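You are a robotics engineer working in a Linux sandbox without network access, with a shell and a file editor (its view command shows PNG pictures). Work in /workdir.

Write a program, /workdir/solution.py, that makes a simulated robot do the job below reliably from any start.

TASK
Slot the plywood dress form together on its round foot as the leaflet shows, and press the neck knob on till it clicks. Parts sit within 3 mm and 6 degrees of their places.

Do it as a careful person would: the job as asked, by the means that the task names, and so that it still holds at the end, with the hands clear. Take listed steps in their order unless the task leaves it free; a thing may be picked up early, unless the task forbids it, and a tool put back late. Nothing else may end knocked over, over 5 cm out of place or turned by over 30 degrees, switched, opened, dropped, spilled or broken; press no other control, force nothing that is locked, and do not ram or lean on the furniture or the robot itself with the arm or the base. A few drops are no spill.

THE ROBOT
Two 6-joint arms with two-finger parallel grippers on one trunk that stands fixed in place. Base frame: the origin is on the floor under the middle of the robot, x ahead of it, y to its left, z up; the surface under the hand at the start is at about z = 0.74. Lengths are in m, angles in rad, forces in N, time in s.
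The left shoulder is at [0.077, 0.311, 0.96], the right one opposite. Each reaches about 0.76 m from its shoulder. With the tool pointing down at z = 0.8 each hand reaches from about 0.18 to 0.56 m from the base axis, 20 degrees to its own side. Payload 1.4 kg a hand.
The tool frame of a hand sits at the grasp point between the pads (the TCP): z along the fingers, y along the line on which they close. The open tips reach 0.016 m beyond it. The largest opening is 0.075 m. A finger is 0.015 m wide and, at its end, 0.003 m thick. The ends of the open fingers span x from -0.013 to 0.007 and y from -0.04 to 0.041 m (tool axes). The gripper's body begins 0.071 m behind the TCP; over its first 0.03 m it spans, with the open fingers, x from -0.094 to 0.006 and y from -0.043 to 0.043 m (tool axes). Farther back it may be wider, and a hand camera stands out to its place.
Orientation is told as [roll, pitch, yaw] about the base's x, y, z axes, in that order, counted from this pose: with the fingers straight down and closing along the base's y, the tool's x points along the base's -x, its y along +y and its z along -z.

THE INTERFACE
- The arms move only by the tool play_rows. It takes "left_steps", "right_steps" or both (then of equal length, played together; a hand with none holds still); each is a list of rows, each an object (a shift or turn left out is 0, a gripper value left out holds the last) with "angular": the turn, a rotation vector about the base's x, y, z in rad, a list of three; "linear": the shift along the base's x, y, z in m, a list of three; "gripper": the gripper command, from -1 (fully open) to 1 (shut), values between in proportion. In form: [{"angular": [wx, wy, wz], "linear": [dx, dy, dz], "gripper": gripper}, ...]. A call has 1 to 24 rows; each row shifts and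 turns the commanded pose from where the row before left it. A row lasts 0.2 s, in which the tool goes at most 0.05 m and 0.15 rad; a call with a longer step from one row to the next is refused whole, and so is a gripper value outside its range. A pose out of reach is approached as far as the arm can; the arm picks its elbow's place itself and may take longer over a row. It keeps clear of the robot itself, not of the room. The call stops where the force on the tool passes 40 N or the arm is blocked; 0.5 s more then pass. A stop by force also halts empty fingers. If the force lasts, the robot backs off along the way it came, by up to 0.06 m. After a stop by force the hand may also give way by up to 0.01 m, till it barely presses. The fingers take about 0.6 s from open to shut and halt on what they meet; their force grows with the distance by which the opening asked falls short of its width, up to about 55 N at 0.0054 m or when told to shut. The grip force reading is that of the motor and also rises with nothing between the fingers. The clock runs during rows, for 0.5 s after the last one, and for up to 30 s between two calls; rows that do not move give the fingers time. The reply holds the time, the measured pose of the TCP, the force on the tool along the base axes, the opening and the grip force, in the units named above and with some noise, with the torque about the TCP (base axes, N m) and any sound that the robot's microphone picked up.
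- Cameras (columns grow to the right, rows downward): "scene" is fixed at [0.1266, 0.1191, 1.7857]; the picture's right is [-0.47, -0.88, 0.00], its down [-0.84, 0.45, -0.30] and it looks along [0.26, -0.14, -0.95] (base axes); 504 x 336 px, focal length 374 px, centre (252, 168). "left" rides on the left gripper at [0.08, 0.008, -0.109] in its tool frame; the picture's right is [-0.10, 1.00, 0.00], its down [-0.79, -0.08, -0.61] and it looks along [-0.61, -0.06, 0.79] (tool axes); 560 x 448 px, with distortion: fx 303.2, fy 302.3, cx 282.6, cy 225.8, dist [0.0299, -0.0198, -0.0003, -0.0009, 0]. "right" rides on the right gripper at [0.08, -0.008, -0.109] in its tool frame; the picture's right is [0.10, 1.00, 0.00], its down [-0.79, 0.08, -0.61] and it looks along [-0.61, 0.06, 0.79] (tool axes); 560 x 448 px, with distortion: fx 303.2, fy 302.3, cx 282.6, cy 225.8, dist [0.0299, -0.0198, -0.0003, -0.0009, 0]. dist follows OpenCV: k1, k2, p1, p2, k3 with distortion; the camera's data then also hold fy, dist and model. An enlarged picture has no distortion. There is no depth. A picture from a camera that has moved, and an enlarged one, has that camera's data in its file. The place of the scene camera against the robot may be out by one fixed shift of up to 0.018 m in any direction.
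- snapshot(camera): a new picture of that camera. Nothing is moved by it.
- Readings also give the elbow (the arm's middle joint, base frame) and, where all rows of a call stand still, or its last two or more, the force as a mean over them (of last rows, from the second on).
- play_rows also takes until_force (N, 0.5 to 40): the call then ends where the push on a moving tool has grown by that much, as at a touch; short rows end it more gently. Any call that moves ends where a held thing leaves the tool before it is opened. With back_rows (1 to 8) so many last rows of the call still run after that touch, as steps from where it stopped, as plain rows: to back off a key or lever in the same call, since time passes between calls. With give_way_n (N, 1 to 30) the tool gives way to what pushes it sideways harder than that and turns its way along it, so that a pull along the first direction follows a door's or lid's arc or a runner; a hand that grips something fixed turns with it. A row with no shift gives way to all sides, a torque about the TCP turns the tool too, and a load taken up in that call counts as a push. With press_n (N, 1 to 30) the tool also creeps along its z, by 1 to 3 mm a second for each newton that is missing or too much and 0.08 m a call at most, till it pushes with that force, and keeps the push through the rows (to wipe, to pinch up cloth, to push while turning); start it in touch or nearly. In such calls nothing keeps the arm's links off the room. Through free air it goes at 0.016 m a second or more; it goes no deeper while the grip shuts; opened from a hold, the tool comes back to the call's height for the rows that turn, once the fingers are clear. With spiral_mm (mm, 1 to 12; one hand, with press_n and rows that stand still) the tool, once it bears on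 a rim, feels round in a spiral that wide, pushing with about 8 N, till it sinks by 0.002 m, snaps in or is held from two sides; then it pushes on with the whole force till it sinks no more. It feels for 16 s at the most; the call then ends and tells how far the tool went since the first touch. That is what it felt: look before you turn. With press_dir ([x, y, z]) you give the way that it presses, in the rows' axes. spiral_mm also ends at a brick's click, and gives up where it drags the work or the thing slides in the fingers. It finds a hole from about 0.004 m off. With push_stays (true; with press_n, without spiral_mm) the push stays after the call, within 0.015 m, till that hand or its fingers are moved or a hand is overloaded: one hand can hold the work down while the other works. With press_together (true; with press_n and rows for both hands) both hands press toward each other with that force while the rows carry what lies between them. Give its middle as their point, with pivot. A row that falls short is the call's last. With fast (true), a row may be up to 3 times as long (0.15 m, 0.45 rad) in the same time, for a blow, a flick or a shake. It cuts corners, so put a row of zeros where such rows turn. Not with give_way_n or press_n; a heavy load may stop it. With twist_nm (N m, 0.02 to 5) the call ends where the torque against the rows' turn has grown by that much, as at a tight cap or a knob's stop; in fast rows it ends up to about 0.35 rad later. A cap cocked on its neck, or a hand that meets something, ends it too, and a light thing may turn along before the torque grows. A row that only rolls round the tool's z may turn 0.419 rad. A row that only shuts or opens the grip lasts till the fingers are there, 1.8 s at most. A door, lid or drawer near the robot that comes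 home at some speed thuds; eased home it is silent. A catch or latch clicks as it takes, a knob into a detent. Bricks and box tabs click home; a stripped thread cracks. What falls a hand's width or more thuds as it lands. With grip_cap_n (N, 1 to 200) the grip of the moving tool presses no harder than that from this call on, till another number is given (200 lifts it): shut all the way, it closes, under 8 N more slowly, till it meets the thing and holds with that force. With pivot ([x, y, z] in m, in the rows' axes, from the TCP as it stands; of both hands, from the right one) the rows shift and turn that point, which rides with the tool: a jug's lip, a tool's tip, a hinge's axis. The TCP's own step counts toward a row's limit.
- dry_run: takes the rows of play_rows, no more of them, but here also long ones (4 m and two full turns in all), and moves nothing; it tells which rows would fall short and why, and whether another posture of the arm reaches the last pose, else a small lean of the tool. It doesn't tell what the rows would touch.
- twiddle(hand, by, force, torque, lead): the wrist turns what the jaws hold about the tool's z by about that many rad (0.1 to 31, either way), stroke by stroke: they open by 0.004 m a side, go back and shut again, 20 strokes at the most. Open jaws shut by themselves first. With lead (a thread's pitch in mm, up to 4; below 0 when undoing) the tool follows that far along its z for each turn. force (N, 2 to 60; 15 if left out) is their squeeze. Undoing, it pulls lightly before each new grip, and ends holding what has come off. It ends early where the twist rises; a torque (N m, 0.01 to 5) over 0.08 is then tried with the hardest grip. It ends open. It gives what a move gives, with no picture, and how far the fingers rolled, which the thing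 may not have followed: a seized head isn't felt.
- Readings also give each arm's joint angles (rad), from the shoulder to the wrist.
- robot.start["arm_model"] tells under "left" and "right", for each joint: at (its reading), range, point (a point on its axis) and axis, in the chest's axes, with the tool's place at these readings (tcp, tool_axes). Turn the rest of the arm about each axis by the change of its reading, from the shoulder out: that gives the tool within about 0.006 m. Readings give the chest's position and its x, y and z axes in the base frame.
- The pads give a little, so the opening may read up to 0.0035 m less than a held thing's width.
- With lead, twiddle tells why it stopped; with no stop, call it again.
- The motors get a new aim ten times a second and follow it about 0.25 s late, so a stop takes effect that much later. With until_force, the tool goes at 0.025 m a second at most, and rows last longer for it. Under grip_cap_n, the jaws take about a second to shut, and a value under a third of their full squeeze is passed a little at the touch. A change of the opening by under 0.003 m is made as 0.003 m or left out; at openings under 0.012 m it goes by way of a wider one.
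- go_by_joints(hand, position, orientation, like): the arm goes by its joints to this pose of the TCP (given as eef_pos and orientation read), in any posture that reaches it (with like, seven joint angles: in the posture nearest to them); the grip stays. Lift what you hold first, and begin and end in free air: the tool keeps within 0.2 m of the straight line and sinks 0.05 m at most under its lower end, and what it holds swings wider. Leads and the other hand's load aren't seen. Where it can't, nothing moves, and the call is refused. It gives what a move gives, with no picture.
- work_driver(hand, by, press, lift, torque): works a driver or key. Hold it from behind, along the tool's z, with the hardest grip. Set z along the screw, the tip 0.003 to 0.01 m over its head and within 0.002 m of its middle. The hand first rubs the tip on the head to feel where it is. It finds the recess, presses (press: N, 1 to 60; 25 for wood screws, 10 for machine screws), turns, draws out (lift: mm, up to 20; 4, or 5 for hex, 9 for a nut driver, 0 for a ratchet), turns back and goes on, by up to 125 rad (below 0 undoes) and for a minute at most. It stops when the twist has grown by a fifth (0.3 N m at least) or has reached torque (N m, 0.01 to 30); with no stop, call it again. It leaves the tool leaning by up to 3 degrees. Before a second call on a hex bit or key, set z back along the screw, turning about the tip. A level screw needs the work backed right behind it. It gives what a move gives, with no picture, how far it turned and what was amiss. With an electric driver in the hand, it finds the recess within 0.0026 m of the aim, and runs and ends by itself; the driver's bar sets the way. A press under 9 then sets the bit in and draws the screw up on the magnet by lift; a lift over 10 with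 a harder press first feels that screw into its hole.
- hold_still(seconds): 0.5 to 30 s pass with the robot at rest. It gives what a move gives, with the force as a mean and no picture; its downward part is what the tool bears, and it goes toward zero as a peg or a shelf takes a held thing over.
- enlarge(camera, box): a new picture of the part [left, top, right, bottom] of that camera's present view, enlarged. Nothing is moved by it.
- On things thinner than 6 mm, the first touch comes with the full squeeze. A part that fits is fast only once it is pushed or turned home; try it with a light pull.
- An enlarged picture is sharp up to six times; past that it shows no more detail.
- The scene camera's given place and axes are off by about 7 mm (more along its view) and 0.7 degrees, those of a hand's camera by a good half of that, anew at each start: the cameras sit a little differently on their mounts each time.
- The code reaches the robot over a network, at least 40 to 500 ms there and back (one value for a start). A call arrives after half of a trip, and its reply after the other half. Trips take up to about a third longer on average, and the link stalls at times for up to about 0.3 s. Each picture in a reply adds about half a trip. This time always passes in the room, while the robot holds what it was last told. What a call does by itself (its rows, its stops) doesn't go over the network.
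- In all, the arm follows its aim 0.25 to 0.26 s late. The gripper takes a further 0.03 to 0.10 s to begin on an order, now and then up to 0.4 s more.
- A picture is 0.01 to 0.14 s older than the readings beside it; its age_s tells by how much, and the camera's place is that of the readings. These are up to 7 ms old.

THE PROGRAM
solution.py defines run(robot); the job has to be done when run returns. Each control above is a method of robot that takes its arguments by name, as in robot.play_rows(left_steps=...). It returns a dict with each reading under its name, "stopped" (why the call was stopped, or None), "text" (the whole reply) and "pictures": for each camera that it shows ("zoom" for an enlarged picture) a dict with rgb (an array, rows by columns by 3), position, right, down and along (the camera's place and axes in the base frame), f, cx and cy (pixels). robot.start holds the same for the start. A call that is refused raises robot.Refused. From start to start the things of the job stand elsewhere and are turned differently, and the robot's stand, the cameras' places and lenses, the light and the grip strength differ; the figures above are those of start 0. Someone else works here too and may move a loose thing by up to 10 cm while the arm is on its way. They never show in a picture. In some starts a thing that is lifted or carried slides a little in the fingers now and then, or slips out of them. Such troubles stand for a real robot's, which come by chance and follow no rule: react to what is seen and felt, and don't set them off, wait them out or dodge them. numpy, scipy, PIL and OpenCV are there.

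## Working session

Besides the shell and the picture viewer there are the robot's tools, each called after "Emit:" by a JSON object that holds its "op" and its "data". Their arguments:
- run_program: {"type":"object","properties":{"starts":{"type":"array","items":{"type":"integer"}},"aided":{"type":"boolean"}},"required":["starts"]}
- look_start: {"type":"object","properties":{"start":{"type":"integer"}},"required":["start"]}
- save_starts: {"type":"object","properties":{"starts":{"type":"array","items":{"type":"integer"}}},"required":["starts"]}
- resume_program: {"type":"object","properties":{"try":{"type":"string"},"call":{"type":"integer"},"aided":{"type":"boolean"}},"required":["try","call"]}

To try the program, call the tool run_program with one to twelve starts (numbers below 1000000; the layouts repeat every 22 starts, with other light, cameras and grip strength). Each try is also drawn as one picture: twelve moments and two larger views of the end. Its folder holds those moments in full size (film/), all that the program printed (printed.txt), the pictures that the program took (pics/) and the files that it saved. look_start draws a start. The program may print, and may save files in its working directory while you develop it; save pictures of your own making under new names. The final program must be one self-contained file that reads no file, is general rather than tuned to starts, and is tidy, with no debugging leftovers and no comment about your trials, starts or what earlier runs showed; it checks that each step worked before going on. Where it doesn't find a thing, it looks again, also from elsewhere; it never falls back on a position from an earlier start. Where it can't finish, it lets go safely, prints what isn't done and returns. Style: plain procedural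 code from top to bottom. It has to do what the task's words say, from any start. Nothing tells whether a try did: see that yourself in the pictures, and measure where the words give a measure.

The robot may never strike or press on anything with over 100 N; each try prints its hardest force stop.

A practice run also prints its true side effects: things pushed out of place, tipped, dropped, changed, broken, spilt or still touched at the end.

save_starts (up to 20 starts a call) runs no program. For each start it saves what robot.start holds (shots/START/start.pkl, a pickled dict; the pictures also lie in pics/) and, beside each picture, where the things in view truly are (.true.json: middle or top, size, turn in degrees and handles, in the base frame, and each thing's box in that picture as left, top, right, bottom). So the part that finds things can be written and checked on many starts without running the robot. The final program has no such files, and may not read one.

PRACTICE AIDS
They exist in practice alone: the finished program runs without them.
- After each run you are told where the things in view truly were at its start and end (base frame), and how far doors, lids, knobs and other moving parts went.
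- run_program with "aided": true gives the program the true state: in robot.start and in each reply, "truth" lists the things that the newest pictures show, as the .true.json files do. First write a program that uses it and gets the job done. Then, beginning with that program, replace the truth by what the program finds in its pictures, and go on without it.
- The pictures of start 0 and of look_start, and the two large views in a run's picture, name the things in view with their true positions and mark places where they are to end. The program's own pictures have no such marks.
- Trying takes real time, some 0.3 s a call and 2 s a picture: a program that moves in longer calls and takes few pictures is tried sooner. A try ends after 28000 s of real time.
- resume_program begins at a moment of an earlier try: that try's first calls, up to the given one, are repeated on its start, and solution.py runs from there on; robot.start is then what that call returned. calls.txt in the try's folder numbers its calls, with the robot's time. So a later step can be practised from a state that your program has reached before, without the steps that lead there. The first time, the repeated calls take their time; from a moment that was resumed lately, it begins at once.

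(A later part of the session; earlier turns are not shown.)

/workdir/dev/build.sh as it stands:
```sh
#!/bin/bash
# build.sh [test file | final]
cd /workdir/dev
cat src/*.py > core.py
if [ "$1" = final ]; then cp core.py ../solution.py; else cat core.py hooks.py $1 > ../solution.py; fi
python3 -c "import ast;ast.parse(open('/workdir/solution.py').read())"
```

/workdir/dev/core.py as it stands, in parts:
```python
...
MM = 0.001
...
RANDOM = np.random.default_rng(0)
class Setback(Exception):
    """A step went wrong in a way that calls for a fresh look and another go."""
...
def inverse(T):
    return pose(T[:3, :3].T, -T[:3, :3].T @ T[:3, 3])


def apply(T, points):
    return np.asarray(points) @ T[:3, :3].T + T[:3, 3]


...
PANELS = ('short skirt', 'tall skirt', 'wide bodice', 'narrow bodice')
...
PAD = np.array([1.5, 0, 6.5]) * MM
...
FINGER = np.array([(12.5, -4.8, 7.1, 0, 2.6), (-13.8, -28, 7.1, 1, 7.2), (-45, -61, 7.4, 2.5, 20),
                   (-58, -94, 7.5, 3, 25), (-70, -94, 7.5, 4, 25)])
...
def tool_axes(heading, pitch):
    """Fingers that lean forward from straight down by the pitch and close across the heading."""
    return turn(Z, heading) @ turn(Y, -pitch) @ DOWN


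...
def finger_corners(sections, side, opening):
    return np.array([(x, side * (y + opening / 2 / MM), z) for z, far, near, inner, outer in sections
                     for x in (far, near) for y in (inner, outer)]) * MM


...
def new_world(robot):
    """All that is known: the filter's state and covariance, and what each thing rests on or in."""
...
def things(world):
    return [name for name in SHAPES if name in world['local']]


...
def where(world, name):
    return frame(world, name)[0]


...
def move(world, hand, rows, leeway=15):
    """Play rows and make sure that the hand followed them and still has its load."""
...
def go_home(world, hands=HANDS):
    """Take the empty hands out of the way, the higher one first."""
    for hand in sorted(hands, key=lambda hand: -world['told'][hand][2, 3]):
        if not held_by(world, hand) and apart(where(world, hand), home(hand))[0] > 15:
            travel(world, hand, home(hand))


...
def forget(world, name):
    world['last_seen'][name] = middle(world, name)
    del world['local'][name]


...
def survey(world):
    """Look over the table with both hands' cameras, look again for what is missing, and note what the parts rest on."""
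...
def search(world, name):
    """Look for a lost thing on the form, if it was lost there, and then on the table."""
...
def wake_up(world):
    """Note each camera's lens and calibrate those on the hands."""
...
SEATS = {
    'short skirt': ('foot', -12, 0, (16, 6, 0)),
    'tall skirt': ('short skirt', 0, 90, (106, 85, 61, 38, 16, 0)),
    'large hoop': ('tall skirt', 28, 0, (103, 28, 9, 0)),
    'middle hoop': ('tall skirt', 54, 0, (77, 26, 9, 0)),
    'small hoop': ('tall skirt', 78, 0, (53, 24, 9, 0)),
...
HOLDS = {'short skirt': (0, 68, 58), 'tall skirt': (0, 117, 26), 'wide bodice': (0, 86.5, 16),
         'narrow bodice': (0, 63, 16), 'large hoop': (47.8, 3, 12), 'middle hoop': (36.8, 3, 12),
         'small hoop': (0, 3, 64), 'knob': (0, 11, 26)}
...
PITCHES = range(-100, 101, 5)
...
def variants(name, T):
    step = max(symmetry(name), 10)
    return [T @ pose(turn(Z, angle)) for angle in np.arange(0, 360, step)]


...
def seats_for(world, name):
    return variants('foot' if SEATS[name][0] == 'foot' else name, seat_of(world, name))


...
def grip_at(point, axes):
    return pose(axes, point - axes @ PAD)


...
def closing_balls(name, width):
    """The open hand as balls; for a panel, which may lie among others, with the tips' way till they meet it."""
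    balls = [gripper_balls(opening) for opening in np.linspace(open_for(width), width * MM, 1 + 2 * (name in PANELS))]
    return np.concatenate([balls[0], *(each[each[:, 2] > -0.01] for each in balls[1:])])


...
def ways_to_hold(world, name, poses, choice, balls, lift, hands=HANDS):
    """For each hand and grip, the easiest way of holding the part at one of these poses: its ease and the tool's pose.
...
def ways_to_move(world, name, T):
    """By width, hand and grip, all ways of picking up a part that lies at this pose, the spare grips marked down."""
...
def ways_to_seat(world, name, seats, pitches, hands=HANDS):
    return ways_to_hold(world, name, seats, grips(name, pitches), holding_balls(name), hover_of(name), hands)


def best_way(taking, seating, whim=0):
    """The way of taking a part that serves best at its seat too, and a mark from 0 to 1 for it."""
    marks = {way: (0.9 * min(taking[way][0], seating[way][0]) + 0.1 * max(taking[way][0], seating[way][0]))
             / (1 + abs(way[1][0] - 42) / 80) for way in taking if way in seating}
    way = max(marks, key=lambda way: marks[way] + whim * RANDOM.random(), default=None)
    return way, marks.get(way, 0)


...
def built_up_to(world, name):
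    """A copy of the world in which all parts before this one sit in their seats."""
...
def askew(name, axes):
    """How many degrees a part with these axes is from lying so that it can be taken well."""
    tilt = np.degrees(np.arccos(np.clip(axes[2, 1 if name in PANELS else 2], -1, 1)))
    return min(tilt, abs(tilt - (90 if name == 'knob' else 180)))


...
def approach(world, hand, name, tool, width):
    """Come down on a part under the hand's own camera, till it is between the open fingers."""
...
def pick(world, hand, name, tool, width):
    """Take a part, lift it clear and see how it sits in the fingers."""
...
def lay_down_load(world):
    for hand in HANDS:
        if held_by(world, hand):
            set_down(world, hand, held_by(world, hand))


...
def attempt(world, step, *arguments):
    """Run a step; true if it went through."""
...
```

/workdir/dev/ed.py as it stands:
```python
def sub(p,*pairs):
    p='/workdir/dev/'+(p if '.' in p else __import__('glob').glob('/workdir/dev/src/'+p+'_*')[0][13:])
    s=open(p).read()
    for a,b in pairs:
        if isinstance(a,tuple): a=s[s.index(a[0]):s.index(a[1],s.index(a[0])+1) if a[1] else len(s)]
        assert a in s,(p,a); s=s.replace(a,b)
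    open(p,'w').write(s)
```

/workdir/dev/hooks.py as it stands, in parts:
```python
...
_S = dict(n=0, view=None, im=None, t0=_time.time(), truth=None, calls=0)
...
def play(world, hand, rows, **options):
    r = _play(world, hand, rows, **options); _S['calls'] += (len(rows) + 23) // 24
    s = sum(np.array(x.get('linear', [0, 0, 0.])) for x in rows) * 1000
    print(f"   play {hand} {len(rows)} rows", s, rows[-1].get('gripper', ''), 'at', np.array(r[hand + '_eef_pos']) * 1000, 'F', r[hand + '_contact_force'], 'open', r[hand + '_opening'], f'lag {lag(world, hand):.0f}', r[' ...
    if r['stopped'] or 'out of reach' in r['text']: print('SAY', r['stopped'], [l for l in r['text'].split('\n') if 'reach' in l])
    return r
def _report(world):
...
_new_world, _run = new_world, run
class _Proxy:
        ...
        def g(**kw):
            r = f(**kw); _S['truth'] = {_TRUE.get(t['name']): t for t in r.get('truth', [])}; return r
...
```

```bash
cd /workdir/runs; cat 048_*/res.txt | sort -s -k2,3 | sed -E 's/^800//; s/pitch /p/; s/tilt /t/; s/lowx /x/; s/pad0 /P/; s/tip /T/; s/askew/a/; s/pad //g' | awk '{printf "%s %s %s %s %s %s %s %s %s |", $1,$2,$3,$4,$6,$7,$8,$9,$10; for(i=12;i<=NF;i++){ if(i<=16){split($i,a,"/"); if(i==12||i==14||i==16) printf " %d/%d",a[1],a[2]} else printf " %s",$i}; print ""}'
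```

```text
15 h68 d0 v25 p70 t21 x0 P68.1 T2.1 | 57/1 0/5 0/5 | 67.8 67.5 | FAIL
15 h68 d0 v53 p65 t25 x0 P67.6 T1.7 | 38/0 37/0 37/0 | 85.5 84.1 | LOST on rise
16 h68 d0 v17 p60 t30 x0 P67.5 T2.5 | 37/0 37/0 37/0 | 84.6 84.3 | LOST on rise
16 h68 d0 v47 p55 t35 x0 P67.9 T2.7 | 37/0 37/0 37/0 | 84.6 84.4 | LOST on rise
18 h68 d0 v35 p55 t35 x0 P67.6 T2.6 | 37/0 37/0 37/0 | 84.9 85.5 | LOST on rise
18 h68 d0 v63 p55 t34 x0 P68.4 T3.2 | 37/0 37/0 37/0 | 84.2 84.3 | LOST on rise
19 h68 d0 v29 p60 t30 x0 P67.8 T2.5 | 37/0 37/0 37/0 | 82.4 82.4 | up 37.1 82.4 a 0 OK
19 h68 d0 v62 p60 t31 x0 P68.8 T2.7 | 37/0 37/0 37/0 | 82.2 82.3 | up 37.1 82.2 a 1 OK
21 h68 d0 v44 p60 t30 x0 P68.5 T2.6 | 37/0 37/0 37/0 | 83.8 83.8 | up 37.1 86.4 a 21 OK
21 h68 d0 v70 p60 t30 x0 P68.6 T2.0 | 37/0 37/0 37/0 | 83.8 83.8 | up 37.1 83.8 a 1 OK
24 h68 d0 v28 p55 t35 x0 P68.6 T2.7 | 37/0 37/0 37/0 | 84.9 83.9 | LOST on rise
24 h68 d0 v56 p55 t35 x0 P68.0 T2.9 | 37/0 37/0 37/0 | 83.8 83.9 | up 37.2 83.9 a 1 OK
28 h68 d0 v29 p60 t30 x0 P68.3 T2.4 | 38/0 37/0 37/0 | 84.2 84.1 | LOST on rise
28 h68 d0 v57 p70 t21 x0 P67.4 T2.3 | 56/0 11/4 0/4 | 71.2 71.7 | FAIL
33 h68 d0 v53 p55 t35 x0 P68.1 T2.7 | 0/0 0/0 0/0 | 105.3 107.6 | FAIL
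33 h68 d0 v79 p60 t30 x0 P68.7 T2.1 | 37/0 37/0 37/0 | 84.8 84.7 | LOST on rise
15 h68 d6 v17 p60 t30 x0 P67.7 T2.3 | 37/0 37/0 37/0 | 84.6 84.1 | up 37.1 84.1 a 1 OK
15 h68 d6 v45 p70 t20 x0 P67.3 T2.5 | 58/0 37/5 37/4 | 69.1 76.4 | up 37.1 76.5 a 0 OK
16 h68 d6 v39 p60 t31 x0 P67.7 T3.4 | 37/0 37/0 37/0 | 84.3 84.3 | up 37.1 84.3 a 1 OK
16 h68 d6 v69 p55 t35 x0 P68.4 T2.7 | 38/0 37/0 37/0 | 84.4 84.3 | up 37.1 84.7 a 4 OK
18 h68 d6 v27 p55 t35 x0 P68.0 T3.1 | 38/0 37/0 37/0 | 84.2 84.1 | up 37.0 84.1 a 1 OK
18 h68 d6 v57 p55 t35 x0 P68.2 T3.5 | 37/0 37/0 37/0 | 84.4 84.3 | LOST on rise
19 h68 d6 v21 p60 t30 x0 P67.8 T2.7 | 37/0 37/0 37/0 | 83.9 83.9 | up 37.1 83.9 a 1 OK
19 h68 d6 v54 p65 t26 x0 P68.1 T2.7 | 54/0 37/1 37/0 | 78.4 83.3 | up 37.1 83.3 a 1 OK
21 h68 d6 v36 p65 t26 x0 P67.5 T2.6 | 38/1 37/0 37/0 | 81.5 81.4 | up 37.1 81.4 a 1 OK
21 h68 d6 v62 p65 t25 x0 P67.7 T2.5 | 57/0 37/2 37/2 | 70.9 81.2 | up 37.1 81.1 a 0 OK
24 h68 d6 v48 p55 t35 x0 P67.8 T2.6 | 37/0 37/0 37/0 | 82.9 82.9 | up 37.2 82.9 a 2 OK
24 h68 d6 v80 p55 t35 x0 P67.7 T3.1 | 38/0 37/0 37/0 | 83.0 83.1 | up 37.2 83.1 a 1 OK
28 h68 d6 v51 p70 t21 x0 P67.9 T2.8 | 58/0 0/4 0/4 | 68.0 68.0 | FAIL
28 h68 d6 v78 p65 t25 x0 P68.1 T2.7 | 57/0 37/1 37/0 | 70.9 82.6 | up 37.2 82.6 a 1 OK
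33 h68 d6 v45 p60 t30 x0 P67.3 T2.2 | 37/0 37/0 37/0 | 84.0 84.0 | up 37.0 84.0 a 1 OK
33 h68 d6 v73 p55 t35 x0 P68.1 T2.5 | 37/0 37/0 37/0 | 84.9 85.4 | LOST on rise
15 h82 d0 v59 p65 t25 x0 P82.1 T2.0 | 37/0 37/0 37/0 | 83.1 83.1 | up 37.1 83.1 a 1 OK
16 h82 d0 v23 p60 t30 x0 P82.3 T3.0 | 37/0 37/0 37/0 | 82.3 82.3 | up 37.1 82.3 a 1 OK
16 h82 d0 v53 p55 t35 x0 P82.1 T2.9 | 37/0 37/0 37/0 | 82.0 81.9 | up 37.1 82.0 a 0 OK
18 h82 d0 v41 p55 t35 x0 P82.3 T3.0 | 37/0 37/0 37/0 | 82.7 82.7 | up 37.0 82.7 a 1 OK
18 h82 d0 v69 p55 t35 x0 P81.8 T3.0 | 37/0 37/0 37/0 | 82.4 82.4 | up 37.0 82.5 a 1 OK
19 h82 d0 v38 p65 t26 x0 P82.0 T2.5 | 37/0 37/0 37/0 | 83.0 83.0 | up 37.1 83.0 a 1 OK
19 h82 d0 v70 p60 t31 x0 P81.7 T2.5 | 37/0 37/0 37/0 | 82.0 82.0 | up 37.1 82.0 a 1 OK
21 h82 d0 v20 p60 t30 x0 P82.6 T2.2 | 37/0 37/0 37/0 | 82.7 82.7 | up 37.1 82.7 a 0 OK
24 h82 d0 v34 p55 t35 x0 P81.8 T2.4 | 37/0 37/0 37/0 | 81.7 81.8 | up 37.2 81.8 a 1 OK
24 h82 d0 v64 p55 t35 x0 P81.9 T3.0 | 37/0 37/0 37/0 | 83.1 83.1 | up 37.2 83.1 a 1 OK
28 h82 d0 v35 p55 t35 x0 P81.7 T2.5 | 37/0 37/0 37/0 | 82.9 83.0 | up 37.2 83.0 a 1 OK
28 h82 d0 v63 p75 t15 x0 P82.4 T2.3 | 0/0 0/0 0/0 | 111.1 111.1 | FAIL
33 h82 d0 v29 p55 t35 x0 P82.5 T2.5 | 37/0 37/0 37/0 | 82.0 82.0 | up 37.0 82.0 a 1 OK
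15 h82 d6 v37 p60 t30 x0 P81.8 T2.3 | 37/0 37/0 37/0 | 83.7 83.7 | up 37.1 83.7 a 1 OK
15 h82 d6 v67 p70 t20 x0 P81.5 T2.7 | 37/1 37/1 37/1 | 82.2 82.1 | up 37.1 81.7 a 2 OK
16 h82 d6 v31 p65 t25 x0 P81.4 T2.5 | 37/0 37/0 37/0 | 83.3 83.4 | up 37.1 83.4 a 1 OK
16 h82 d6 v61 p60 t30 x0 P82.0 T2.9 | 37/0 37/0 37/0 | 83.0 83.0 | up 37.1 83.0 a 1 OK
18 h82 d6 v19 p60 t30 x0 P81.8 T2.4 | 38/0 37/0 37/0 | 82.1 82.2 | up 37.0 82.2 a 1 OK
18 h82 d6 v49 p55 t35 x0 P81.1 T3.3 | 37/0 37/0 37/0 | 82.7 82.7 | up 37.0 82.7 a 1 OK
19 h82 d6 v46 p65 t26 x0 P82.1 T2.5 | 38/0 37/0 37/0 | 82.8 82.9 | up 37.1 82.9 a 0 OK
19 h82 d6 v78 p60 t30 x0 P82.4 T2.6 | 38/0 37/0 37/0 | 84.3 83.9 | up 37.1 85.6 a 16 OK
21 h82 d6 v28 p70 t20 x0 P81.5 T2.2 | 37/0 37/0 37/0 | 83.9 83.9 | up 37.1 83.9 a 1 OK
21 h82 d6 v54 p55 t35 x0 P82.0 T2.6 | 37/0 37/0 37/0 | 82.5 82.6 | up 37.1 82.6 a 1 OK
24 h82 d6 v42 p55 t35 x0 P82.2 T3.1 | 37/0 37/0 37/0 | 84.2 85.3 | LOST on rise
24 h82 d6 v72 p55 t34 x0 P82.0 T2.8 | 37/0 37/0 37/0 | 82.8 82.8 | up 37.2 82.8 a 1 OK
28 h82 d6 v43 p60 t30 x0 P81.6 T2.3 | 37/0 37/0 37/0 | 82.9 82.9 | up 37.2 82.9 a 1 OK
28 h82 d6 v69 p70 t20 x0 P81.8 T2.1 | 37/0 37/0 37/0 | 83.6 83.7 | up 37.2 83.6 a 1 OK
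33 h82 d6 v37 p55 t35 x0 P83.0 T2.8 | 37/0 37/0 37/0 | 83.6 83.7 | up 37.0 83.7 a 1 OK
33 h82 d6 v65 p55 t35 x0 P82.1 T2.7 | 37/0 37/0 37/0 | 81.9 81.9 | up 37.0 81.9 a 1 OK
15 setback the short is not where it was |
21 setback the short slipped out of the fingers |
33 setback the short is not where it was |
```

```bash
cd /workdir/dev; cat > /tmp/e3.py <<'E'
from ed import sub
sub('h', ("# Further heights and widths", """# The heights from which on a panel's edges run parallel, with a margin: there it is held when it lies flat.
LEDGES = {'short skirt': 78.7, 'tall skirt': 110, 'wide bodice': 78.7, 'narrow bodice': 54}
# Further heights and widths"""),
(("def grips(name, pitches):", "def spare_grips"), '''def tips_lead(pitch):
    """How many mm toward a flat panel's foot the part of the fingertips reaches that dips down beside its edge."""
    corners = finger_corners(FINGER[:2], 1, 0)[[4, 0, 2, 6]]
    outline = (np.linspace(corners[:-1], corners[1:], 40).reshape(-1, 3) - PAD) @ tool_axes(90, pitch).T / MM
    depths = np.sign(pitch) * outline[:, 1]
    return min(11, -outline[depths > depths.max() - 3.5, 2].min())


def grips(name, pitches, flat=False):
    """Poses of the tool in a part's frame, by pitch and side; the fingers close across the part's axis.

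    Fingers that point toward a panel's top take it lower, so that their tips do not pass its end.
    """
    radius, height, _ = HOLDS[name]
    heights = [LEDGES[name] + tips_lead(pitch) if flat else height - max(abs(pitch) - 90, 0) / 5.5 * (name in PANELS)
               for pitch in pitches]
    return {(pitch, side): grip_at((X * side + Z * level) * MM, tool_axes(90, pitch))
            for pitch, level in zip(pitches, heights) for side in {radius, -radius}}


'''),
(("def ways_to_take(", "def ways_to_move"), '''def lies_flat(name, T):
    return name in PANELS and askew(name, T) < 20


def ways_to_take(world, name, pitches, T=None):
    poses = variants(name, where(world, name) if T is None else T)
    choice = grips(name, pitches, lies_flat(name, poses[0]))
    return ways_to_hold(world, name, poses, choice, closing_balls(name, HOLDS[name][2]), 0.04)


'''))
sub('i', ('''    Only their corners meet a fallen panel; shut gently, they slide along its slanted edges into the next notch.
''', '''    Only their corners meet a fallen panel: they bear lightly on what it lies on, and shut gently so that it stays.
'''), ('''    approach(world, hand, name, tool, width)
    world['width']''', '''    approach(world, hand, name, tool, width)
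    if lies_flat(name, where(world, name)):
        move(world, hand, [{'linear': [0, 0, -0.0025]}] * 2)
    world['width']'''))
E
PYTHONPATH=$PYTHONPATH:/workdir/dev python3 /tmp/e3.py
cat > t15.py <<'E'

import re as _re
_lies_flat, _prospect = lies_flat, prospect
def lies_flat(name, T): return _S['new'] and _lies_flat(name, T)
def prospect(world, name, T, seating): return _prospect(world, name, T, seating) if _S['good'] else RANDOM.random()
def _test(robot):
    k0 = int(_re.search(r'start(\d+)', _os.getcwd()).group(1))
    _S['new'] = True
    world = new_world(robot); wake_up(world); survey(world); name = PANELS[k0 % 4]
    R = open('res.txt', 'w')
    def get():
        built = built_up_to(world, name); go_home(world)
        taking = ways_to_take(world, name, PITCHES)
        seating = ways_to_seat(built, name, seats_for(built, name), {key[0] for _, key in taking})
        way, mark = best_way(taking, seating, 0.1)
        if mark > 0.15: return way[0], way[1][0], taking[way][1], HOLDS[name][2]
        taking = ways_to_move(world, name, where(world, name))
        if not taking: raise Setback('no way')
        way = max(taking, key=lambda way: taking[way][0] - abs(abs(way[2][0]) - 90) / 100 + 0.2 * RANDOM.random())
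        return way[1], way[2][0], taking[way][1], way[0]
    hand, pitch, tool, width = get(); pick(world, hand, name, tool, width)
    for trial in range(12):
        _S['new'], _S['good'] = trial % 3 != 1, trial % 2 == 0; line = ''
        try:
            lay_down_load(world)
            if name not in things(world): search(world, name)
            hand, pitch, tool, width = get()
            line = f"{name.split()[0]} {'new' if _S['new'] else 'old'} {k0 % 100} v{_S['n']} p{pitch} w{width} a{askew(name, where(world, name)):.0f} P{apply(inverse(where(world, name)) @ tool, PAD)[2] * 1000:.0f}"
            pick(world, hand, name, tool, width)
            line += f" o{world['reply'][hand + '_opening'] * 1000:.0f} P{apply(inverse(where(world, name)) @ where(world, hand), PAD)[2] * 1000:.0f} a{askew(name, where(world, name)):.0f} OK"
        except Setback as e:
            line += f' FAIL {e}'; world['misses'] = []
            attempt(world, draw_back)
            if name in things(world) and not world['parent'][name]: forget(world, name)
        _print(line, file=R, flush=True)
    attempt(world, lay_down_load)
def print(*a, **k): _print(*a, **k, file=_F, flush=True)
E
./build.sh t15.py; python3 - <<'E'
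import sys; sys.path.insert(0,'/workdir/dev')
from core import *
print([(p, round(float(tips_lead(p)),1)) for p in range(-145,146,10)])
E
```

```text
[(-145, 11.0), (-135, 11.0), (-125, 11.0), (-115, 10.6), (-105, 9.8), (-95, 9.0), (-85, 8.4), (-75, 7.6), (-65, 4.9), (-55, 3.6), (-45, 3.7), (-35, 4.2), (-25, 4.6), (-15, 5.2), (-5, 5.8), (5, -18.5), (15, -20.8), (25, -19.7), (35, -3.2), (45, 3.2), (55, 3.0), (65, 4.3), (75, 7.0), (85, 6.1), (95, 5.3), (105, 4.7), (115, 4.0), (125, 3.5), (135, 3.1), (145, 3.3)]
```

```bash
cd /workdir/dev; PYTHONPATH=$PYTHONPATH:/workdir/dev python3 -c "
from ed import sub
sub('h', ('return min(11, -outline[depths > depths.max() - 3.5, 2].min())', 'return np.clip(-outline[depths > depths.max() - 3.5, 2].min(), 3, 11)'))"; ./build.sh t15.py
```

```text
(no output)
```

Emit:
{"op": "run_program", "data": {"starts": [80016,80017,80018,80019,80028,80029,80030,80031], "aided": false}}

```text
start 80016: the program ran to its end; ended at 866 s after 403 calls; force stops 0; side effects: none; picture: runs/049_start80016/film.png
truly, at the start (base frame, m): weighted round foot middle [0.538, 0.026, 0.751], turned -83.0 degrees; short skirt panel middle [0.438, 0.265, 0.799], turned -81.0 degrees; tall skirt panel middle [0.591, 0.29, 0.811], turned -81.0 degrees; wide bodice panel middle [0.508, 0.327, 0.792], turned -81.0 degrees; narrow bodice panel middle [0.525, 0.227, 0.78], turned -81.0 degrees; large hoop middle [0.618, -0.217, 0.758], turned -91.0 degrees; middle hoop middle [0.477, -0.267, 0.758], turned -91.0 degrees; small hoop middle [0.509, -0.14, 0.758], turned -91.0 degrees; neck knob middle [0.465, -0.198, 0.761], turned -95.0 degrees; cardboard base middle [0.496, -0.439, 0.745], turned 89.0 degrees; dress panel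 board middle [0.497, 0.275, 0.75], turned -81.0 degrees; dress hoop board middle [0.548, -0.206, 0.748], turned -91.0 degrees
truly, at the end (base frame, m): weighted round foot middle [0.54, 0.024, 0.751], turned -83.0 degrees; short skirt panel middle [0.358, -0.023, 0.742], turned 148.0 degrees; tall skirt panel middle [0.591, 0.29, 0.811], turned -81.0 degrees; wide bodice panel middle [0.508, 0.327, 0.792], turned -81.0 degrees; narrow bodice panel middle [0.525, 0.227, 0.78], turned -81.0 degrees; large hoop middle [0.618, -0.217, 0.758], turned -91.0 degrees; middle hoop middle [0.477, -0.267, 0.758], turned -91.0 degrees; small hoop middle [0.509, -0.14, 0.758], turned -91.0 degrees; neck knob middle [0.465, -0.198, 0.761], turned -95.0 degrees; dress hoop board middle [0.548, -0.206, 0.748], turned -91.0 degrees; cardboard base middle [0.496, -0.439, 0.745], turned 89.0 degrees; dress panel board middle [0.497, 0.275, 0.75], turned -81.0 degrees
views 85 calls 403 real 395 sim 865.0

start 80017: the program ran to its end; ended at 701 s after 390 calls; force stops 0; side effects: none; picture: runs/049_start80017/film.png
truly, at the start (base frame, m): weighted round foot middle [0.466, 0.088, 0.751], turned 70.0 degrees; short skirt panel middle [0.474, 0.344, 0.799], turned -101.0 degrees; tall skirt panel middle [0.626, 0.313, 0.811], turned -101.0 degrees; wide bodice panel middle [0.562, 0.377, 0.792], turned -101.0 degrees; narrow bodice panel middle [0.542, 0.278, 0.78], turned -101.0 degrees; large hoop middle [0.61, -0.165, 0.758], turned -90.0 degrees; middle hoop middle [0.47, -0.217, 0.758], turned -90.0 degrees; small hoop middle [0.5, -0.09, 0.758], turned -90.0 degrees; neck knob middle [0.444, -0.017, 0.757], turned 72.0 degrees; dress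 panel board middle [0.532, 0.332, 0.75], turned -101.0 degrees; cardboard base middle [0.578, -0.386, 0.745], turned 81.0 degrees; dress hoop board middle [0.54, -0.155, 0.748], turned -90.0 degrees
truly, at the end (base frame, m): weighted round foot middle [0.466, 0.088, 0.751], turned 70.0 degrees; short skirt panel middle [0.473, 0.344, 0.799], turned -101.0 degrees; tall skirt panel middle [0.355, -0.138, 0.745], turned 11.0 degrees; wide bodice panel middle [0.562, 0.377, 0.792], turned -101.0 degrees; narrow bodice panel middle [0.542, 0.278, 0.78], turned -101.0 degrees; large hoop middle [0.609, -0.164, 0.758], turned -90.0 degrees; middle hoop middle [0.469, -0.217, 0.758], turned -90.0 degrees; small hoop middle [0.498, -0.09, 0.758], turned -90.0 degrees; neck knob middle [0.445, -0.018, 0.757], turned 72.0 degrees; dress hoop board middle [0.539, -0.155, 0.748], turned -90.0 degrees; dress panel board middle [0.532, 0.332, 0.75], turned -101.0 degrees; cardboard base middle [0.578, -0.386, 0.745], turned 81.0 degrees
views 89 calls 391 real 384 sim 701.3

start 80018: the program ran to its end; ended at 662 s after 402 calls; force stops 0; side effects: none; picture: runs/049_start80018/film.png
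truly, at the start (base frame, m): weighted round foot middle [0.578, 0.062, 0.751], turned 7.0 degrees; short skirt panel middle [0.442, 0.299, 0.799], turned -84.0 degrees; tall skirt panel middle [0.596, 0.316, 0.811], turned -84.0 degrees; wide bodice panel middle [0.516, 0.358, 0.792], turned -84.0 degrees; narrow bodice panel middle [0.527, 0.257, 0.78], turned -84.0 degrees; large hoop middle [0.61, -0.165, 0.758], turned -90.0 degrees; middle hoop middle [0.47, -0.217, 0.758], turned -90.0 degrees; small hoop middle [0.5, -0.09, 0.758], turned -90.0 degrees; neck knob middle [0.551, -0.274, 0.761], turned 84.0 degrees; dress panel board middle [0.502, 0.306, 0.75], turned -84.0 degrees; cardboard base middle [0.575, -0.397, 0.745], turned 71.0 degrees
truly, at the end (base frame, m): weighted round foot middle [0.578, 0.062, 0.751], turned 7.0 degrees; short skirt panel middle [0.442, 0.299, 0.799], turned -84.0 degrees; tall skirt panel middle [0.596, 0.316, 0.811], turned -84.0 degrees; wide bodice panel middle [0.351, 0.06, 0.742], turned -51.0 degrees; large hoop middle [0.61, -0.165, 0.758], turned -90.0 degrees; middle hoop middle [0.47, -0.217, 0.758], turned -90.0 degrees; small hoop middle [0.5, -0.09, 0.758], turned -90.0 degrees; neck knob middle [0.551, -0.274, 0.761], turned 84.0 degrees; dress panel board middle [0.502, 0.306, 0.75], turned -84.0 degrees; dress hoop board middle [0.54, -0.155, 0.748], turned -90.0 degrees; cardboard base middle [0.575, -0.397, 0.745], turned 71.0 degrees; dress form leaflet middle [0.794, 0.008, 0.873], turned -89.0 degrees
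views 98 calls 402 real 362 sim 662.1

start 80019: the program ran to its end; ended at 705 s after 423 calls; force stops 0; side effects: none; picture: runs/049_start80019/film.png
truly, at the start (base frame, m): weighted round foot middle [0.565, -0.014, 0.751], turned -140.0 degrees; short skirt panel middle [0.467, 0.247, 0.799], turned -91.0 degrees; tall skirt panel middle [0.622, 0.243, 0.811], turned -91.0 degrees; wide bodice panel middle [0.548, 0.295, 0.792], turned -91.0 degrees; narrow bodice panel middle [0.546, 0.193, 0.78], turned -91.0 degrees; large hoop middle [0.61, -0.265, 0.758], turned -90.0 degrees; middle hoop middle [0.47, -0.317, 0.758], turned -90.0 degrees; small hoop middle [0.5, -0.19, 0.758], turned -90.0 degrees; neck knob middle [0.566, -0.375, 0.761], turned -32.0 degrees; cardboard base middle [0.522, -0.496, 0.745], turned 78.0 degrees; dress panel board middle [0.527, 0.245, 0.75], turned -91.0 degrees; dress hoop board middle [0.54, -0.255, 0.748], turned -90.0 degrees
truly, at the end (base frame, m): weighted round foot middle [0.565, -0.014, 0.751], turned -140.0 degrees; short skirt panel middle [0.467, 0.247, 0.799], turned -91.0 degrees; tall skirt panel middle [0.622, 0.243, 0.811], turned -91.0 degrees; wide bodice panel middle [0.548, 0.295, 0.792], turned -91.0 degrees; narrow bodice panel middle [0.356, 0.024, 0.742], turned -129.0 degrees; large hoop middle [0.61, -0.265, 0.758], turned -90.0 degrees; middle hoop middle [0.47, -0.317, 0.758], turned -90.0 degrees; neck knob middle [0.566, -0.375, 0.761], turned -32.0 degrees; dress panel board middle [0.527, 0.245, 0.75], turned -91.0 degrees; dress hoop board middle [0.54, -0.255, 0.748], turned -90.0 degrees; dress form leaflet middle [0.802, -0.051, 0.873], turned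 -91.0 degrees
views 102 calls 423 real 391 sim 705.0

start 80028: the program ran to its end; ended at 734 s after 383 calls; force stops 0; side effects: none; picture: runs/049_start80028/film.png
truly, at the start (base frame, m): weighted round foot middle [0.516, 0.042, 0.751], turned 130.0 degrees; short skirt panel middle [0.476, 0.292, 0.799], turned -90.0 degrees; tall skirt panel middle [0.631, 0.292, 0.811], turned -90.0 degrees; wide bodice panel middle [0.556, 0.342, 0.792], turned -90.0 degrees; narrow bodice panel middle [0.556, 0.241, 0.78], turned -90.0 degrees; large hoop middle [0.61, -0.22, 0.758], turned -92.0 degrees; middle hoop middle [0.468, -0.267, 0.758], turned -92.0 degrees; small hoop middle [0.502, -0.141, 0.758], turned -92.0 degrees; neck knob middle [0.361, -0.235, 0.753], turned -76.0 degrees; cardboard base middle [0.549, -0.461, 0.745], turned 77.0 degrees; dress panel board middle [0.536, 0.292, 0.75], turned -90.0 degrees; dress hoop board middle [0.54, -0.207, 0.748], turned -92.0 degrees
truly, at the end (base frame, m): weighted round foot middle [0.516, 0.042, 0.751], turned 130.0 degrees; short skirt panel middle [0.359, 0.059, 0.742], turned 151.0 degrees; tall skirt panel middle [0.631, 0.292, 0.811], turned -90.0 degrees; wide bodice panel middle [0.556, 0.342, 0.792], turned -90.0 degrees; narrow bodice panel middle [0.556, 0.241, 0.78], turned -90.0 degrees; large hoop middle [0.61, -0.22, 0.758], turned -92.0 degrees; middle hoop middle [0.468, -0.267, 0.758], turned -92.0 degrees; small hoop middle [0.502, -0.141, 0.758], turned -92.0 degrees; neck knob middle [0.361, -0.235, 0.753], turned -76.0 degrees; dress hoop board middle [0.54, -0.207, 0.748], turned -92.0 degrees; dress panel board middle [0.536, 0.292, 0.75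], turned -90.0 degrees; cardboard base middle [0.549, -0.461, 0.745], turned 77.0 degrees
views 93 calls 383 real 382 sim 733.6

start 80029: the program ran to its end; ended at 672 s after 408 calls; force stops 0; side effects: none; picture: runs/049_start80029/film.png
truly, at the start (base frame, m): weighted round foot middle [0.468, 0.153, 0.751], turned -106.0 degrees; short skirt panel middle [0.485, 0.387, 0.799], turned -91.0 degrees; tall skirt panel middle [0.64, 0.383, 0.811], turned -91.0 degrees; wide bodice panel middle [0.566, 0.435, 0.792], turned -91.0 degrees; narrow bodice panel middle [0.564, 0.333, 0.78], turned -91.0 degrees; large hoop middle [0.61, -0.115, 0.758], turned -90.0 degrees; middle hoop middle [0.47, -0.167, 0.758], turned -90.0 degrees; small hoop middle [0.5, -0.04, 0.758], turned -90.0 degrees; neck knob middle [0.408, -0.055, 0.761], turned 2.0 degrees; cardboard base middle [0.618, -0.344, 0.745], turned 103.0 degrees; dress panel board middle [0.545, 0.385, 0.75], turned -91.0 degrees; dress hoop board middle [0.54, -0.105, 0.748], turned -90.0 degrees
truly, at the end (base frame, m): weighted round foot middle [0.468, 0.153, 0.751], turned -106.0 degrees; short skirt panel middle [0.485, 0.387, 0.799], turned -91.0 degrees; tall skirt panel middle [0.359, -0.299, 0.742], turned -30.0 degrees; wide bodice panel middle [0.566, 0.435, 0.792], turned -91.0 degrees; narrow bodice panel middle [0.564, 0.333, 0.78], turned -91.0 degrees; large hoop middle [0.61, -0.115, 0.758], turned -90.0 degrees; middle hoop middle [0.47, -0.167, 0.758], turned -90.0 degrees; dress hoop board middle [0.54, -0.105, 0.748], turned -90.0 degrees; cardboard base middle [0.618, -0.344, 0.745], turned 103.0 degrees; dress panel board middle [0.545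, 0.385, 0.75], turned -91.0 degrees
views 96 calls 408 real 388 sim 671.5

start 80030: the program ran to its end; ended at 787 s after 417 calls; force stops 0; side effects: none; picture: runs/049_start80030/film.png
truly, at the start (base frame, m): weighted round foot middle [0.47, 0.014, 0.751], turned 9.0 degrees; short skirt panel middle [0.454, 0.269, 0.799], turned -92.0 degrees; tall skirt panel middle [0.609, 0.263, 0.811], turned -92.0 degrees; wide bodice panel middle [0.536, 0.316, 0.792], turned -92.0 degrees; narrow bodice panel middle [0.532, 0.215, 0.78], turned -92.0 degrees; large hoop middle [0.61, -0.215, 0.758], turned -90.0 degrees; middle hoop middle [0.47, -0.267, 0.758], turned -90.0 degrees; small hoop middle [0.5, -0.14, 0.758], turned -90.0 degrees; neck knob middle [0.405, -0.114, 0.761], turned 19.0 degrees; cardboard base middle [0.621, -0.436, 0.745], turned 95.0 degrees; dress hoop board middle [0.54, -0.205, 0.748], turned -90.0 degrees; dress panel board middle [0.514, 0.267, 0.75], turned -92.0 degrees
truly, at the end (base frame, m): weighted round foot middle [0.47, 0.014, 0.751], turned 9.0 degrees; short skirt panel middle [0.454, 0.269, 0.799], turned -92.0 degrees; tall skirt panel middle [0.609, 0.263, 0.811], turned -92.0 degrees; wide bodice panel middle [0.348, 0.06, 0.742], turned -30.0 degrees; large hoop middle [0.61, -0.215, 0.758], turned -90.0 degrees; middle hoop middle [0.47, -0.267, 0.758], turned -90.0 degrees; small hoop middle [0.5, -0.14, 0.758], turned -90.0 degrees; neck knob middle [0.405, -0.114, 0.761], turned 19.0 degrees; dress panel board middle [0.514, 0.267, 0.75], turned -92.0 degrees; dress hoop board middle [0.54, -0.205, 0.748], turned -90.0 degrees; cardboard base middle [0.621, -0.436, 0.745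], turned 95.0 degrees; dress form leaflet middle [0.797, -0.012, 0.873], turned -91.0 degrees
views 97 calls 417 real 393 sim 786.6

start 80031: the program ran to its end; ended at 833 s after 406 calls; force stops 0; side effects: none; picture: runs/049_start80031/film.png
truly, at the start (base frame, m): weighted round foot middle [0.522, 0.036, 0.751], turned -94.0 degrees; short skirt panel middle [0.471, 0.279, 0.799], turned -91.0 degrees; tall skirt panel middle [0.626, 0.277, 0.811], turned -91.0 degrees; wide bodice panel middle [0.552, 0.328, 0.792], turned -91.0 degrees; narrow bodice panel middle [0.55, 0.226, 0.78], turned -91.0 degrees; large hoop middle [0.61, -0.215, 0.758], turned -90.0 degrees; middle hoop middle [0.47, -0.267, 0.758], turned -90.0 degrees; small hoop middle [0.5, -0.14, 0.758], turned -90.0 degrees; neck knob middle [0.52, -0.081, 0.761], turned -90.0 degrees; cardboard base middle [0.566, -0.46, 0.745], turned 90.0 degrees; dress hoop board middle [0.54, -0.205, 0.748], turned -90.0 degrees; dress panel board middle [0.531, 0.278, 0.75], turned -91.0 degrees
truly, at the end (base frame, m): weighted round foot middle [0.522, 0.036, 0.751], turned -94.0 degrees; short skirt panel middle [0.471, 0.279, 0.799], turned -91.0 degrees; tall skirt panel middle [0.626, 0.277, 0.811], turned -91.0 degrees; wide bodice panel middle [0.551, 0.328, 0.792], turned -91.0 degrees; narrow bodice panel middle [0.344, 0.059, 0.742], turned -50.0 degrees; large hoop middle [0.61, -0.215, 0.758], turned -90.0 degrees; middle hoop middle [0.47, -0.267, 0.758], turned -90.0 degrees; small hoop middle [0.5, -0.14, 0.758], turned -90.0 degrees; neck knob middle [0.52, -0.081, 0.761], turned -90.0 degrees; dress panel board middle [0.531, 0.278, 0.75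], turned -91.0 degrees; dress hoop board middle [0.54, -0.205, 0.748], turned -90.0 degrees; cardboard base middle [0.566, -0.46, 0.745], turned 90.0 degrees; dress form leaflet middle [0.794, 0.033, 0.873], turned -91.0 degrees
views 88 calls 406 real 396 sim 832.5
```

```bash
cd /workdir/runs; cat 049_*/res.txt | sort -s -k1,2 | sed -E 's/the (short|tall) skirt|the (wide|narrow) bodice//; s/ a[01] / /g' | cut -c1-90 | awk '{k=$1" "$2; if(k!=p){printf "\n%s: ",k; p=k}; $1="";$2=""; if($NF!="OK"){printf "[%s]",$0} else {$3="";$4="";$NF=""; printf "%s;",$0}}' | tr -s ' '
```

```text
FAIL slipped: [ out of the fingers][ out of the fingers]
narrow new: p75 w16 a2 P61 o15 P62 a3 ; p70 w16 a3 P60 o15 P62 a6 ; p85 w16 a2 P60 o15 P60 a2 ; p55 w16 a2 P57 o15 P58 a3 ; p55 w16 a2 P57 o15 P59 a3 ; p60 w16 a3 P57 o15 P59 a5 ; p55 w16 a2 P57 o15 P59 a2 ; p55 w16 a3 P57 o15 P58 a2 ; p55 w16 a2 P57 o15 P58 a3 ;[ 31 v26 p60 w16 a4 P57 FAIL is not where it was] p60 w16 P57 o15 P58 a2 ; p55 w16 a2 P57 o15 P59 a4 ; p60 w16 a2 P58 o15 P59 a4 ; p65 w16 P58 o15 P59 ; p55 w16 a2 P57 o15 P58 a3 ; p55 w16 a2 P57 o15 P60 a4 ;
narrow old: p80 w16 a3 P63 o15 P65 a2 ; p60 w16 a2 P63 o15 P63 a3 ; p65 w16 a2 P63 o15 P63 a3 ; p60 w16 a3 P63 o15 P64 a2 ; p80 w16 P63 o15 P63 a3 ; p60 w16 a4 P63 o15 P63 a3 ;[ 31 v56 p55 w16 a3 P63 FAIL the fingers did not close on as they should] p65 w16 a2 P63 o15 P63 a2 ;
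short new: p55 w58 P82 o37 P84 ;[ 16 v22 p70 w58 P84 FAIL is not where it was] p60 w58 P82 o37 P83 ; p60 w58 P82 o37 P82 ; p60 w58 P82 o37 P82 ; p60 w58 P82 o37 P84 ; p70 w58 P84 o37 P84 ; p60 w58 P82 o37 P83 ;[ 28 v26 p65 w58 P83 FAIL is not where it was][ 28 v35 p70 w58 P84 FAIL slipped out of the fingers] p70 w58 P84 o37 P84 ; p55 w58 P82 o37 P84 ; p70 w58 P84 o37 P84 ; p60 w58 P82 o37 P84 ; p70 w58 P84 o37 P85 ;
short old: [ 16 v18 p70 w58 P68 FAIL the fingers did not close on as they should][ 16 v31 p60 w58 P68 FAIL slipped out of the fingers] p60 w58 P68 o37 P83 ; p60 w58 P68 o37 P86 a20 ; p60 w58 P68 o37 P86 a23 ; p60 w58 P68 o37 P83 ;[ 28 v61 p70 w58 P68 FAIL the fingers did not close on as they should] p65 w58 P68 o37 P83 ;
tall new: p80 w26 a3 P117 o25 P119 a3 ; p60 w26 a6 P113 o25 P113 a5 ; p55 w26 P113 o25 P113 a2 ; p70 w26 P116 o25 P116 ; p60 w26 a6 P113 o25 P113 a6 ; p55 w26 P113 o25 P114 a2 ;[ 17 v85 p60 w26 a5 P113 FAIL slipped out of the fingers] p90 w26 P116 o25 P115 ; p90 w44 P3 o43 P2 ; p-90 w58 P66 o59 P66 ;[ 29 v52 p65 w26 a13 P114 FAIL the right hand has no free way] p80 w26 a14 P116 o25 P115 a13 ; p70 w26 P116 o25 P116 ; p60 w26 P113 o25 P113 a2 ; p65 w26 P114 o25 P115 ;
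tall old: p85 w26 P117 o25 P117 ; p65 w26 P117 o25 P117 a3 ; p85 w26 P117 o25 P117 ; p65 w26 P117 o25 P117 ; p90 w58 P66 o58 P67 ; p-90 w26 P117 o25 P115 ; p55 w26 P117 o25 P118 ; p70 w26 P117 o25 P117 ;
wide new: p70 w16 P84 o15 P84 ; p65 w16 P83 o15 P84 a2 ; p70 w16 P84 o15 P84 a2 ; p65 w16 P83 o15 P83 a3 ; p70 w16 P84 o15 P85 a2 ; p65 w16 P83 o15 P83 a2 ; p80 w16 P85 o15 P86 a2 ; p70 w16 P84 o15 P84 a2 ; p65 w16 P83 o15 P83 ; p65 w16 P83 o15 P82 ; p70 w16 P84 o15 P85 ; p60 w16 P82 o15 P82 a3 ; p60 w16 P82 o15 P83 ; p60 w16 P82 o15 P82 a2 ; p70 w16 a2 P84 o15 P84 a3 ; p55 w16 P82 o15 P82 a2 ;
wide old: p80 w16 a2 P87 o15 P86 ; p65 w16 P87 o15 P88 a2 ; p70 w16 P87 o15 P87 a2 ; p65 w16 P86 o15 P86 ; p75 w16 a2 P87 o15 P86 a2 ; p60 w16 a2 P87 o15 P87 ; p90 w16 P87 o15 P86 ; p60 w16 a2 P87 o15 P87 a2 ;
```

```bash
cd /workdir/dev; cp src/*.py src_046/; cat t10.py; cat off.py | head -30
```

```text
# fault injection: drops and shifted beliefs
import re as _re
_move, _bring, _lower, _lift_clear, _fetch, _fit, _press = move, bring, lower, lift_clear, fetch, fit, press_knob
def _drop(world, hand):
    name = held_by(world, hand); _S['faults'].pop(0)
    print('SAY DROP', name, middle(world, name) * 1000)
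    play(world, hand, [{'gripper': float(np.clip(1 - 2 * (world['reply'][hand + '_opening'] + 0.012) / WIDEST, -1, 1))}, {}, {}])
    play(world, hand, [{'gripper': 1}])
def _due(name, phase):
    return _S['faults'] and _S['faults'][0][:2] == (name, phase)
def move(world, hand, rows, leeway=15):
    if _due(held_by(world, hand), _S.get('phase')) and len(rows) > 3:
        k = max(1, int(len(rows) * _S['faults'][0][2]))
        play(world, hand, rows[:k]); _drop(world, hand); rows = [{}]
    return _move(world, hand, rows, leeway)
def _phased(f, phase):
    def g(*a):
        _S['phase'] = phase
        try: return f(*a)
        finally: _S['phase'] = None
    return g
bring, lift_clear, lower = _phased(bring, 'carry'), _phased(lift_clear, 'lift'), _phased(lower, 'lower')
def _shift(world, name, phase):
    if _due(name, phase):
        _, _, thing, dx, dy, a = _S['faults'].pop(0); T = where(world, thing)
        world['local'][thing] = shifted(swivel(T[:3, 3], a) @ T, np.array([dx, dy, 0])); print('SAY SHIFT', thing, dx, dy, a)
def fetch(world, name):
    _shift(world, name, 'fetch'); return _fetch(world, name)
def fit(world, hand, name):
    _shift(world, name, 'fit'); return _fit(world, hand, name)
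def press_knob(world):
    _shift(world, 'knob', 'press'); return _press(world)
def _test(robot):
    _S['faults'] = list(_PLAN[int(_re.search(r'start(\d+)', _os.getcwd()).group(1))]); print('SAY', _S['faults'])
    _run(robot)
_PLAN = {
 80015: [('short skirt', 'lift', 0.8), ('narrow bodice', 'carry', 0.5)],
 80019: [('tall skirt', 'carry', 0.85), ('middle hoop', 'carry', 0.9)],
 80020: [('short skirt', 'carry', 0.55), ('narrow bodice', 'carry', 0.85)],
 80024: [('short skirt', 'carry', 0.1), ('wide bodice', 'carry', 0.75)],
 80026: [('short skirt', 'carry', 0.7), ('large hoop', 'carry', 0.8), ('narrow bodice', 'carry', 0.7)],
 80027: [('short skirt', 'carry', 0.45), ('small hoop', 'carry', 0.8), ('wide bodice', 'carry', 0.5)],
 80028: [('tall skirt', 'carry', 0.7), ('middle hoop', 'carry', 0.82), ('narrow bodice', 'carry', 0.9)],
 80029: [('tall skirt', 'carry', 0.2), ('large hoop', 'carry', 0.92), ('wide bodice', 'carry', 0.82)],
 80030: [('short skirt', 'carry', 0.2), ('large hoop', 'carry', 0.6), ('knob', 'carry', 0.8)],
 80031: [('tall skirt', 'carry', 0.45), ('middle hoop', 'carry', 0.7), ('narrow bodice', 'carry', 0.35)],
 80032: [('short skirt', 'carry', 0.62), ('small hoop', 'carry', 0.72), ('wide bodice', 'carry', 0.35)],
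 80033: [('large hoop', 'carry', 0.73), ('middle hoop', 'carry', 0.5), ('narrow bodice', 'carry', 0.6), ('knob', 'carry', 0.55)],
}
# offline helpers
import pickle,sys,time,types,os,glob
sys.path.insert(0,'/workdir/dev'); import core as S
from core import *
np.set_printoptions(precision=2, suppress=True, linewidth=200)
def load(run,n):
    w,pic,src=pickle.load(open(f'/workdir/runs/{run}/w{n:03d}.pkl','rb'))
    v=make_view(pic,src+' camera'*(src in HANDS),w['lens'][src]['white'] if 'lens' in w else w['white'].get(src,0))
    return w,v
def draw(v,items,scale=2,flip=True,crop=None):
    im=cv2.resize(v['rgb'],None,fx=scale,fy=scale,interpolation=cv2.INTER_CUBIC)
    for pts,col in items:
        for u,vv in (project(v,pts)+0.5)*scale-0.5: cv2.circle(im,(int(u*16),int(vv*16)),12,col,-1,cv2.LINE_AA,4)
    if crop is not None:
        c=(project(v,crop)*scale); a=np.maximum(c.min(0).astype(int)-30,0); b=c.max(0).astype(int)+30
        im=im[a[1]:b[1],a[0]:b[0]]
    return im[::-1,::-1] if flip else im
def save(path,*ims):
    h=max(i.shape[0] for i in ims)
    cv2.imwrite(path,np.hstack([np.pad(i,((0,h-i.shape[0]),(0,0),(0,0))) for i in ims])[:,:,::-1])
def edge_score(v,name,T,racked,others,sel=None):
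    """mean closeness of model edges to picture edges after a pose fit"""
    E=visible(v,name,T,racked,others)[0]
    if len(E)<20: return 0,T
    cov=about(np.eye(4),middle_of(name),(2,2,2,3,3,3))
    seen,_,sup=fit_edges(v,E,T,np.zeros(6),cov)
    P=apply(seen,E[:,:3]); fin=max(0.8,0.22*MM*v['f']/P[:,2].mean())
    off,sure=edge_offsets(v,project(v,P),edge_normals(seen,E)[0],fin)
    return np.mean(sure*np.exp(-0.5*(off/fin/0.7)**2)),seen
def refit(name,make,p,steps,cases,rounds=3):
```

```bash
cd /workdir/dev; python3 - <<'E'
s=open('t10.py').read()
s=s[:s.index('def _test')]+'''def _test(robot):
    k = int(_re.search(r'start(\\d+)', _os.getcwd()).group(1)); g = np.random.default_rng(k); names = list(SEATS)
    picks = sorted(g.choice(8, 2, replace=False, p=np.array([3, 3, 1, 1, 1, 2, 2, 1]) / 14))
    _S['faults'] = [(names[i], 'carry', round(float(min(1, g.uniform(0.05, 1.15))), 2)) for i in picks]; print('SAY', _S['faults'])
    _run(robot)
'''
open('t16.py','w').write(s)
h=open('hooks.py').read()
h=h.replace("""    if r['stopped'] or 'out of reach' in r['text']: print('SAY', r['stopped'], [l for l in r['text'].split('\\n') if 'reach' in l])""","""    if (r['stopped'] or 'out of reach' in r['text']) and 'held thing' not in str(r['stopped']): print('SAY', r['stopped'], [l[:90] for l in r['text'].split('\\n') if 'reach' in l])""")
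open('hooks.py','w').write(h)
E
./build.sh t16.py
```

```text
(no output)
```

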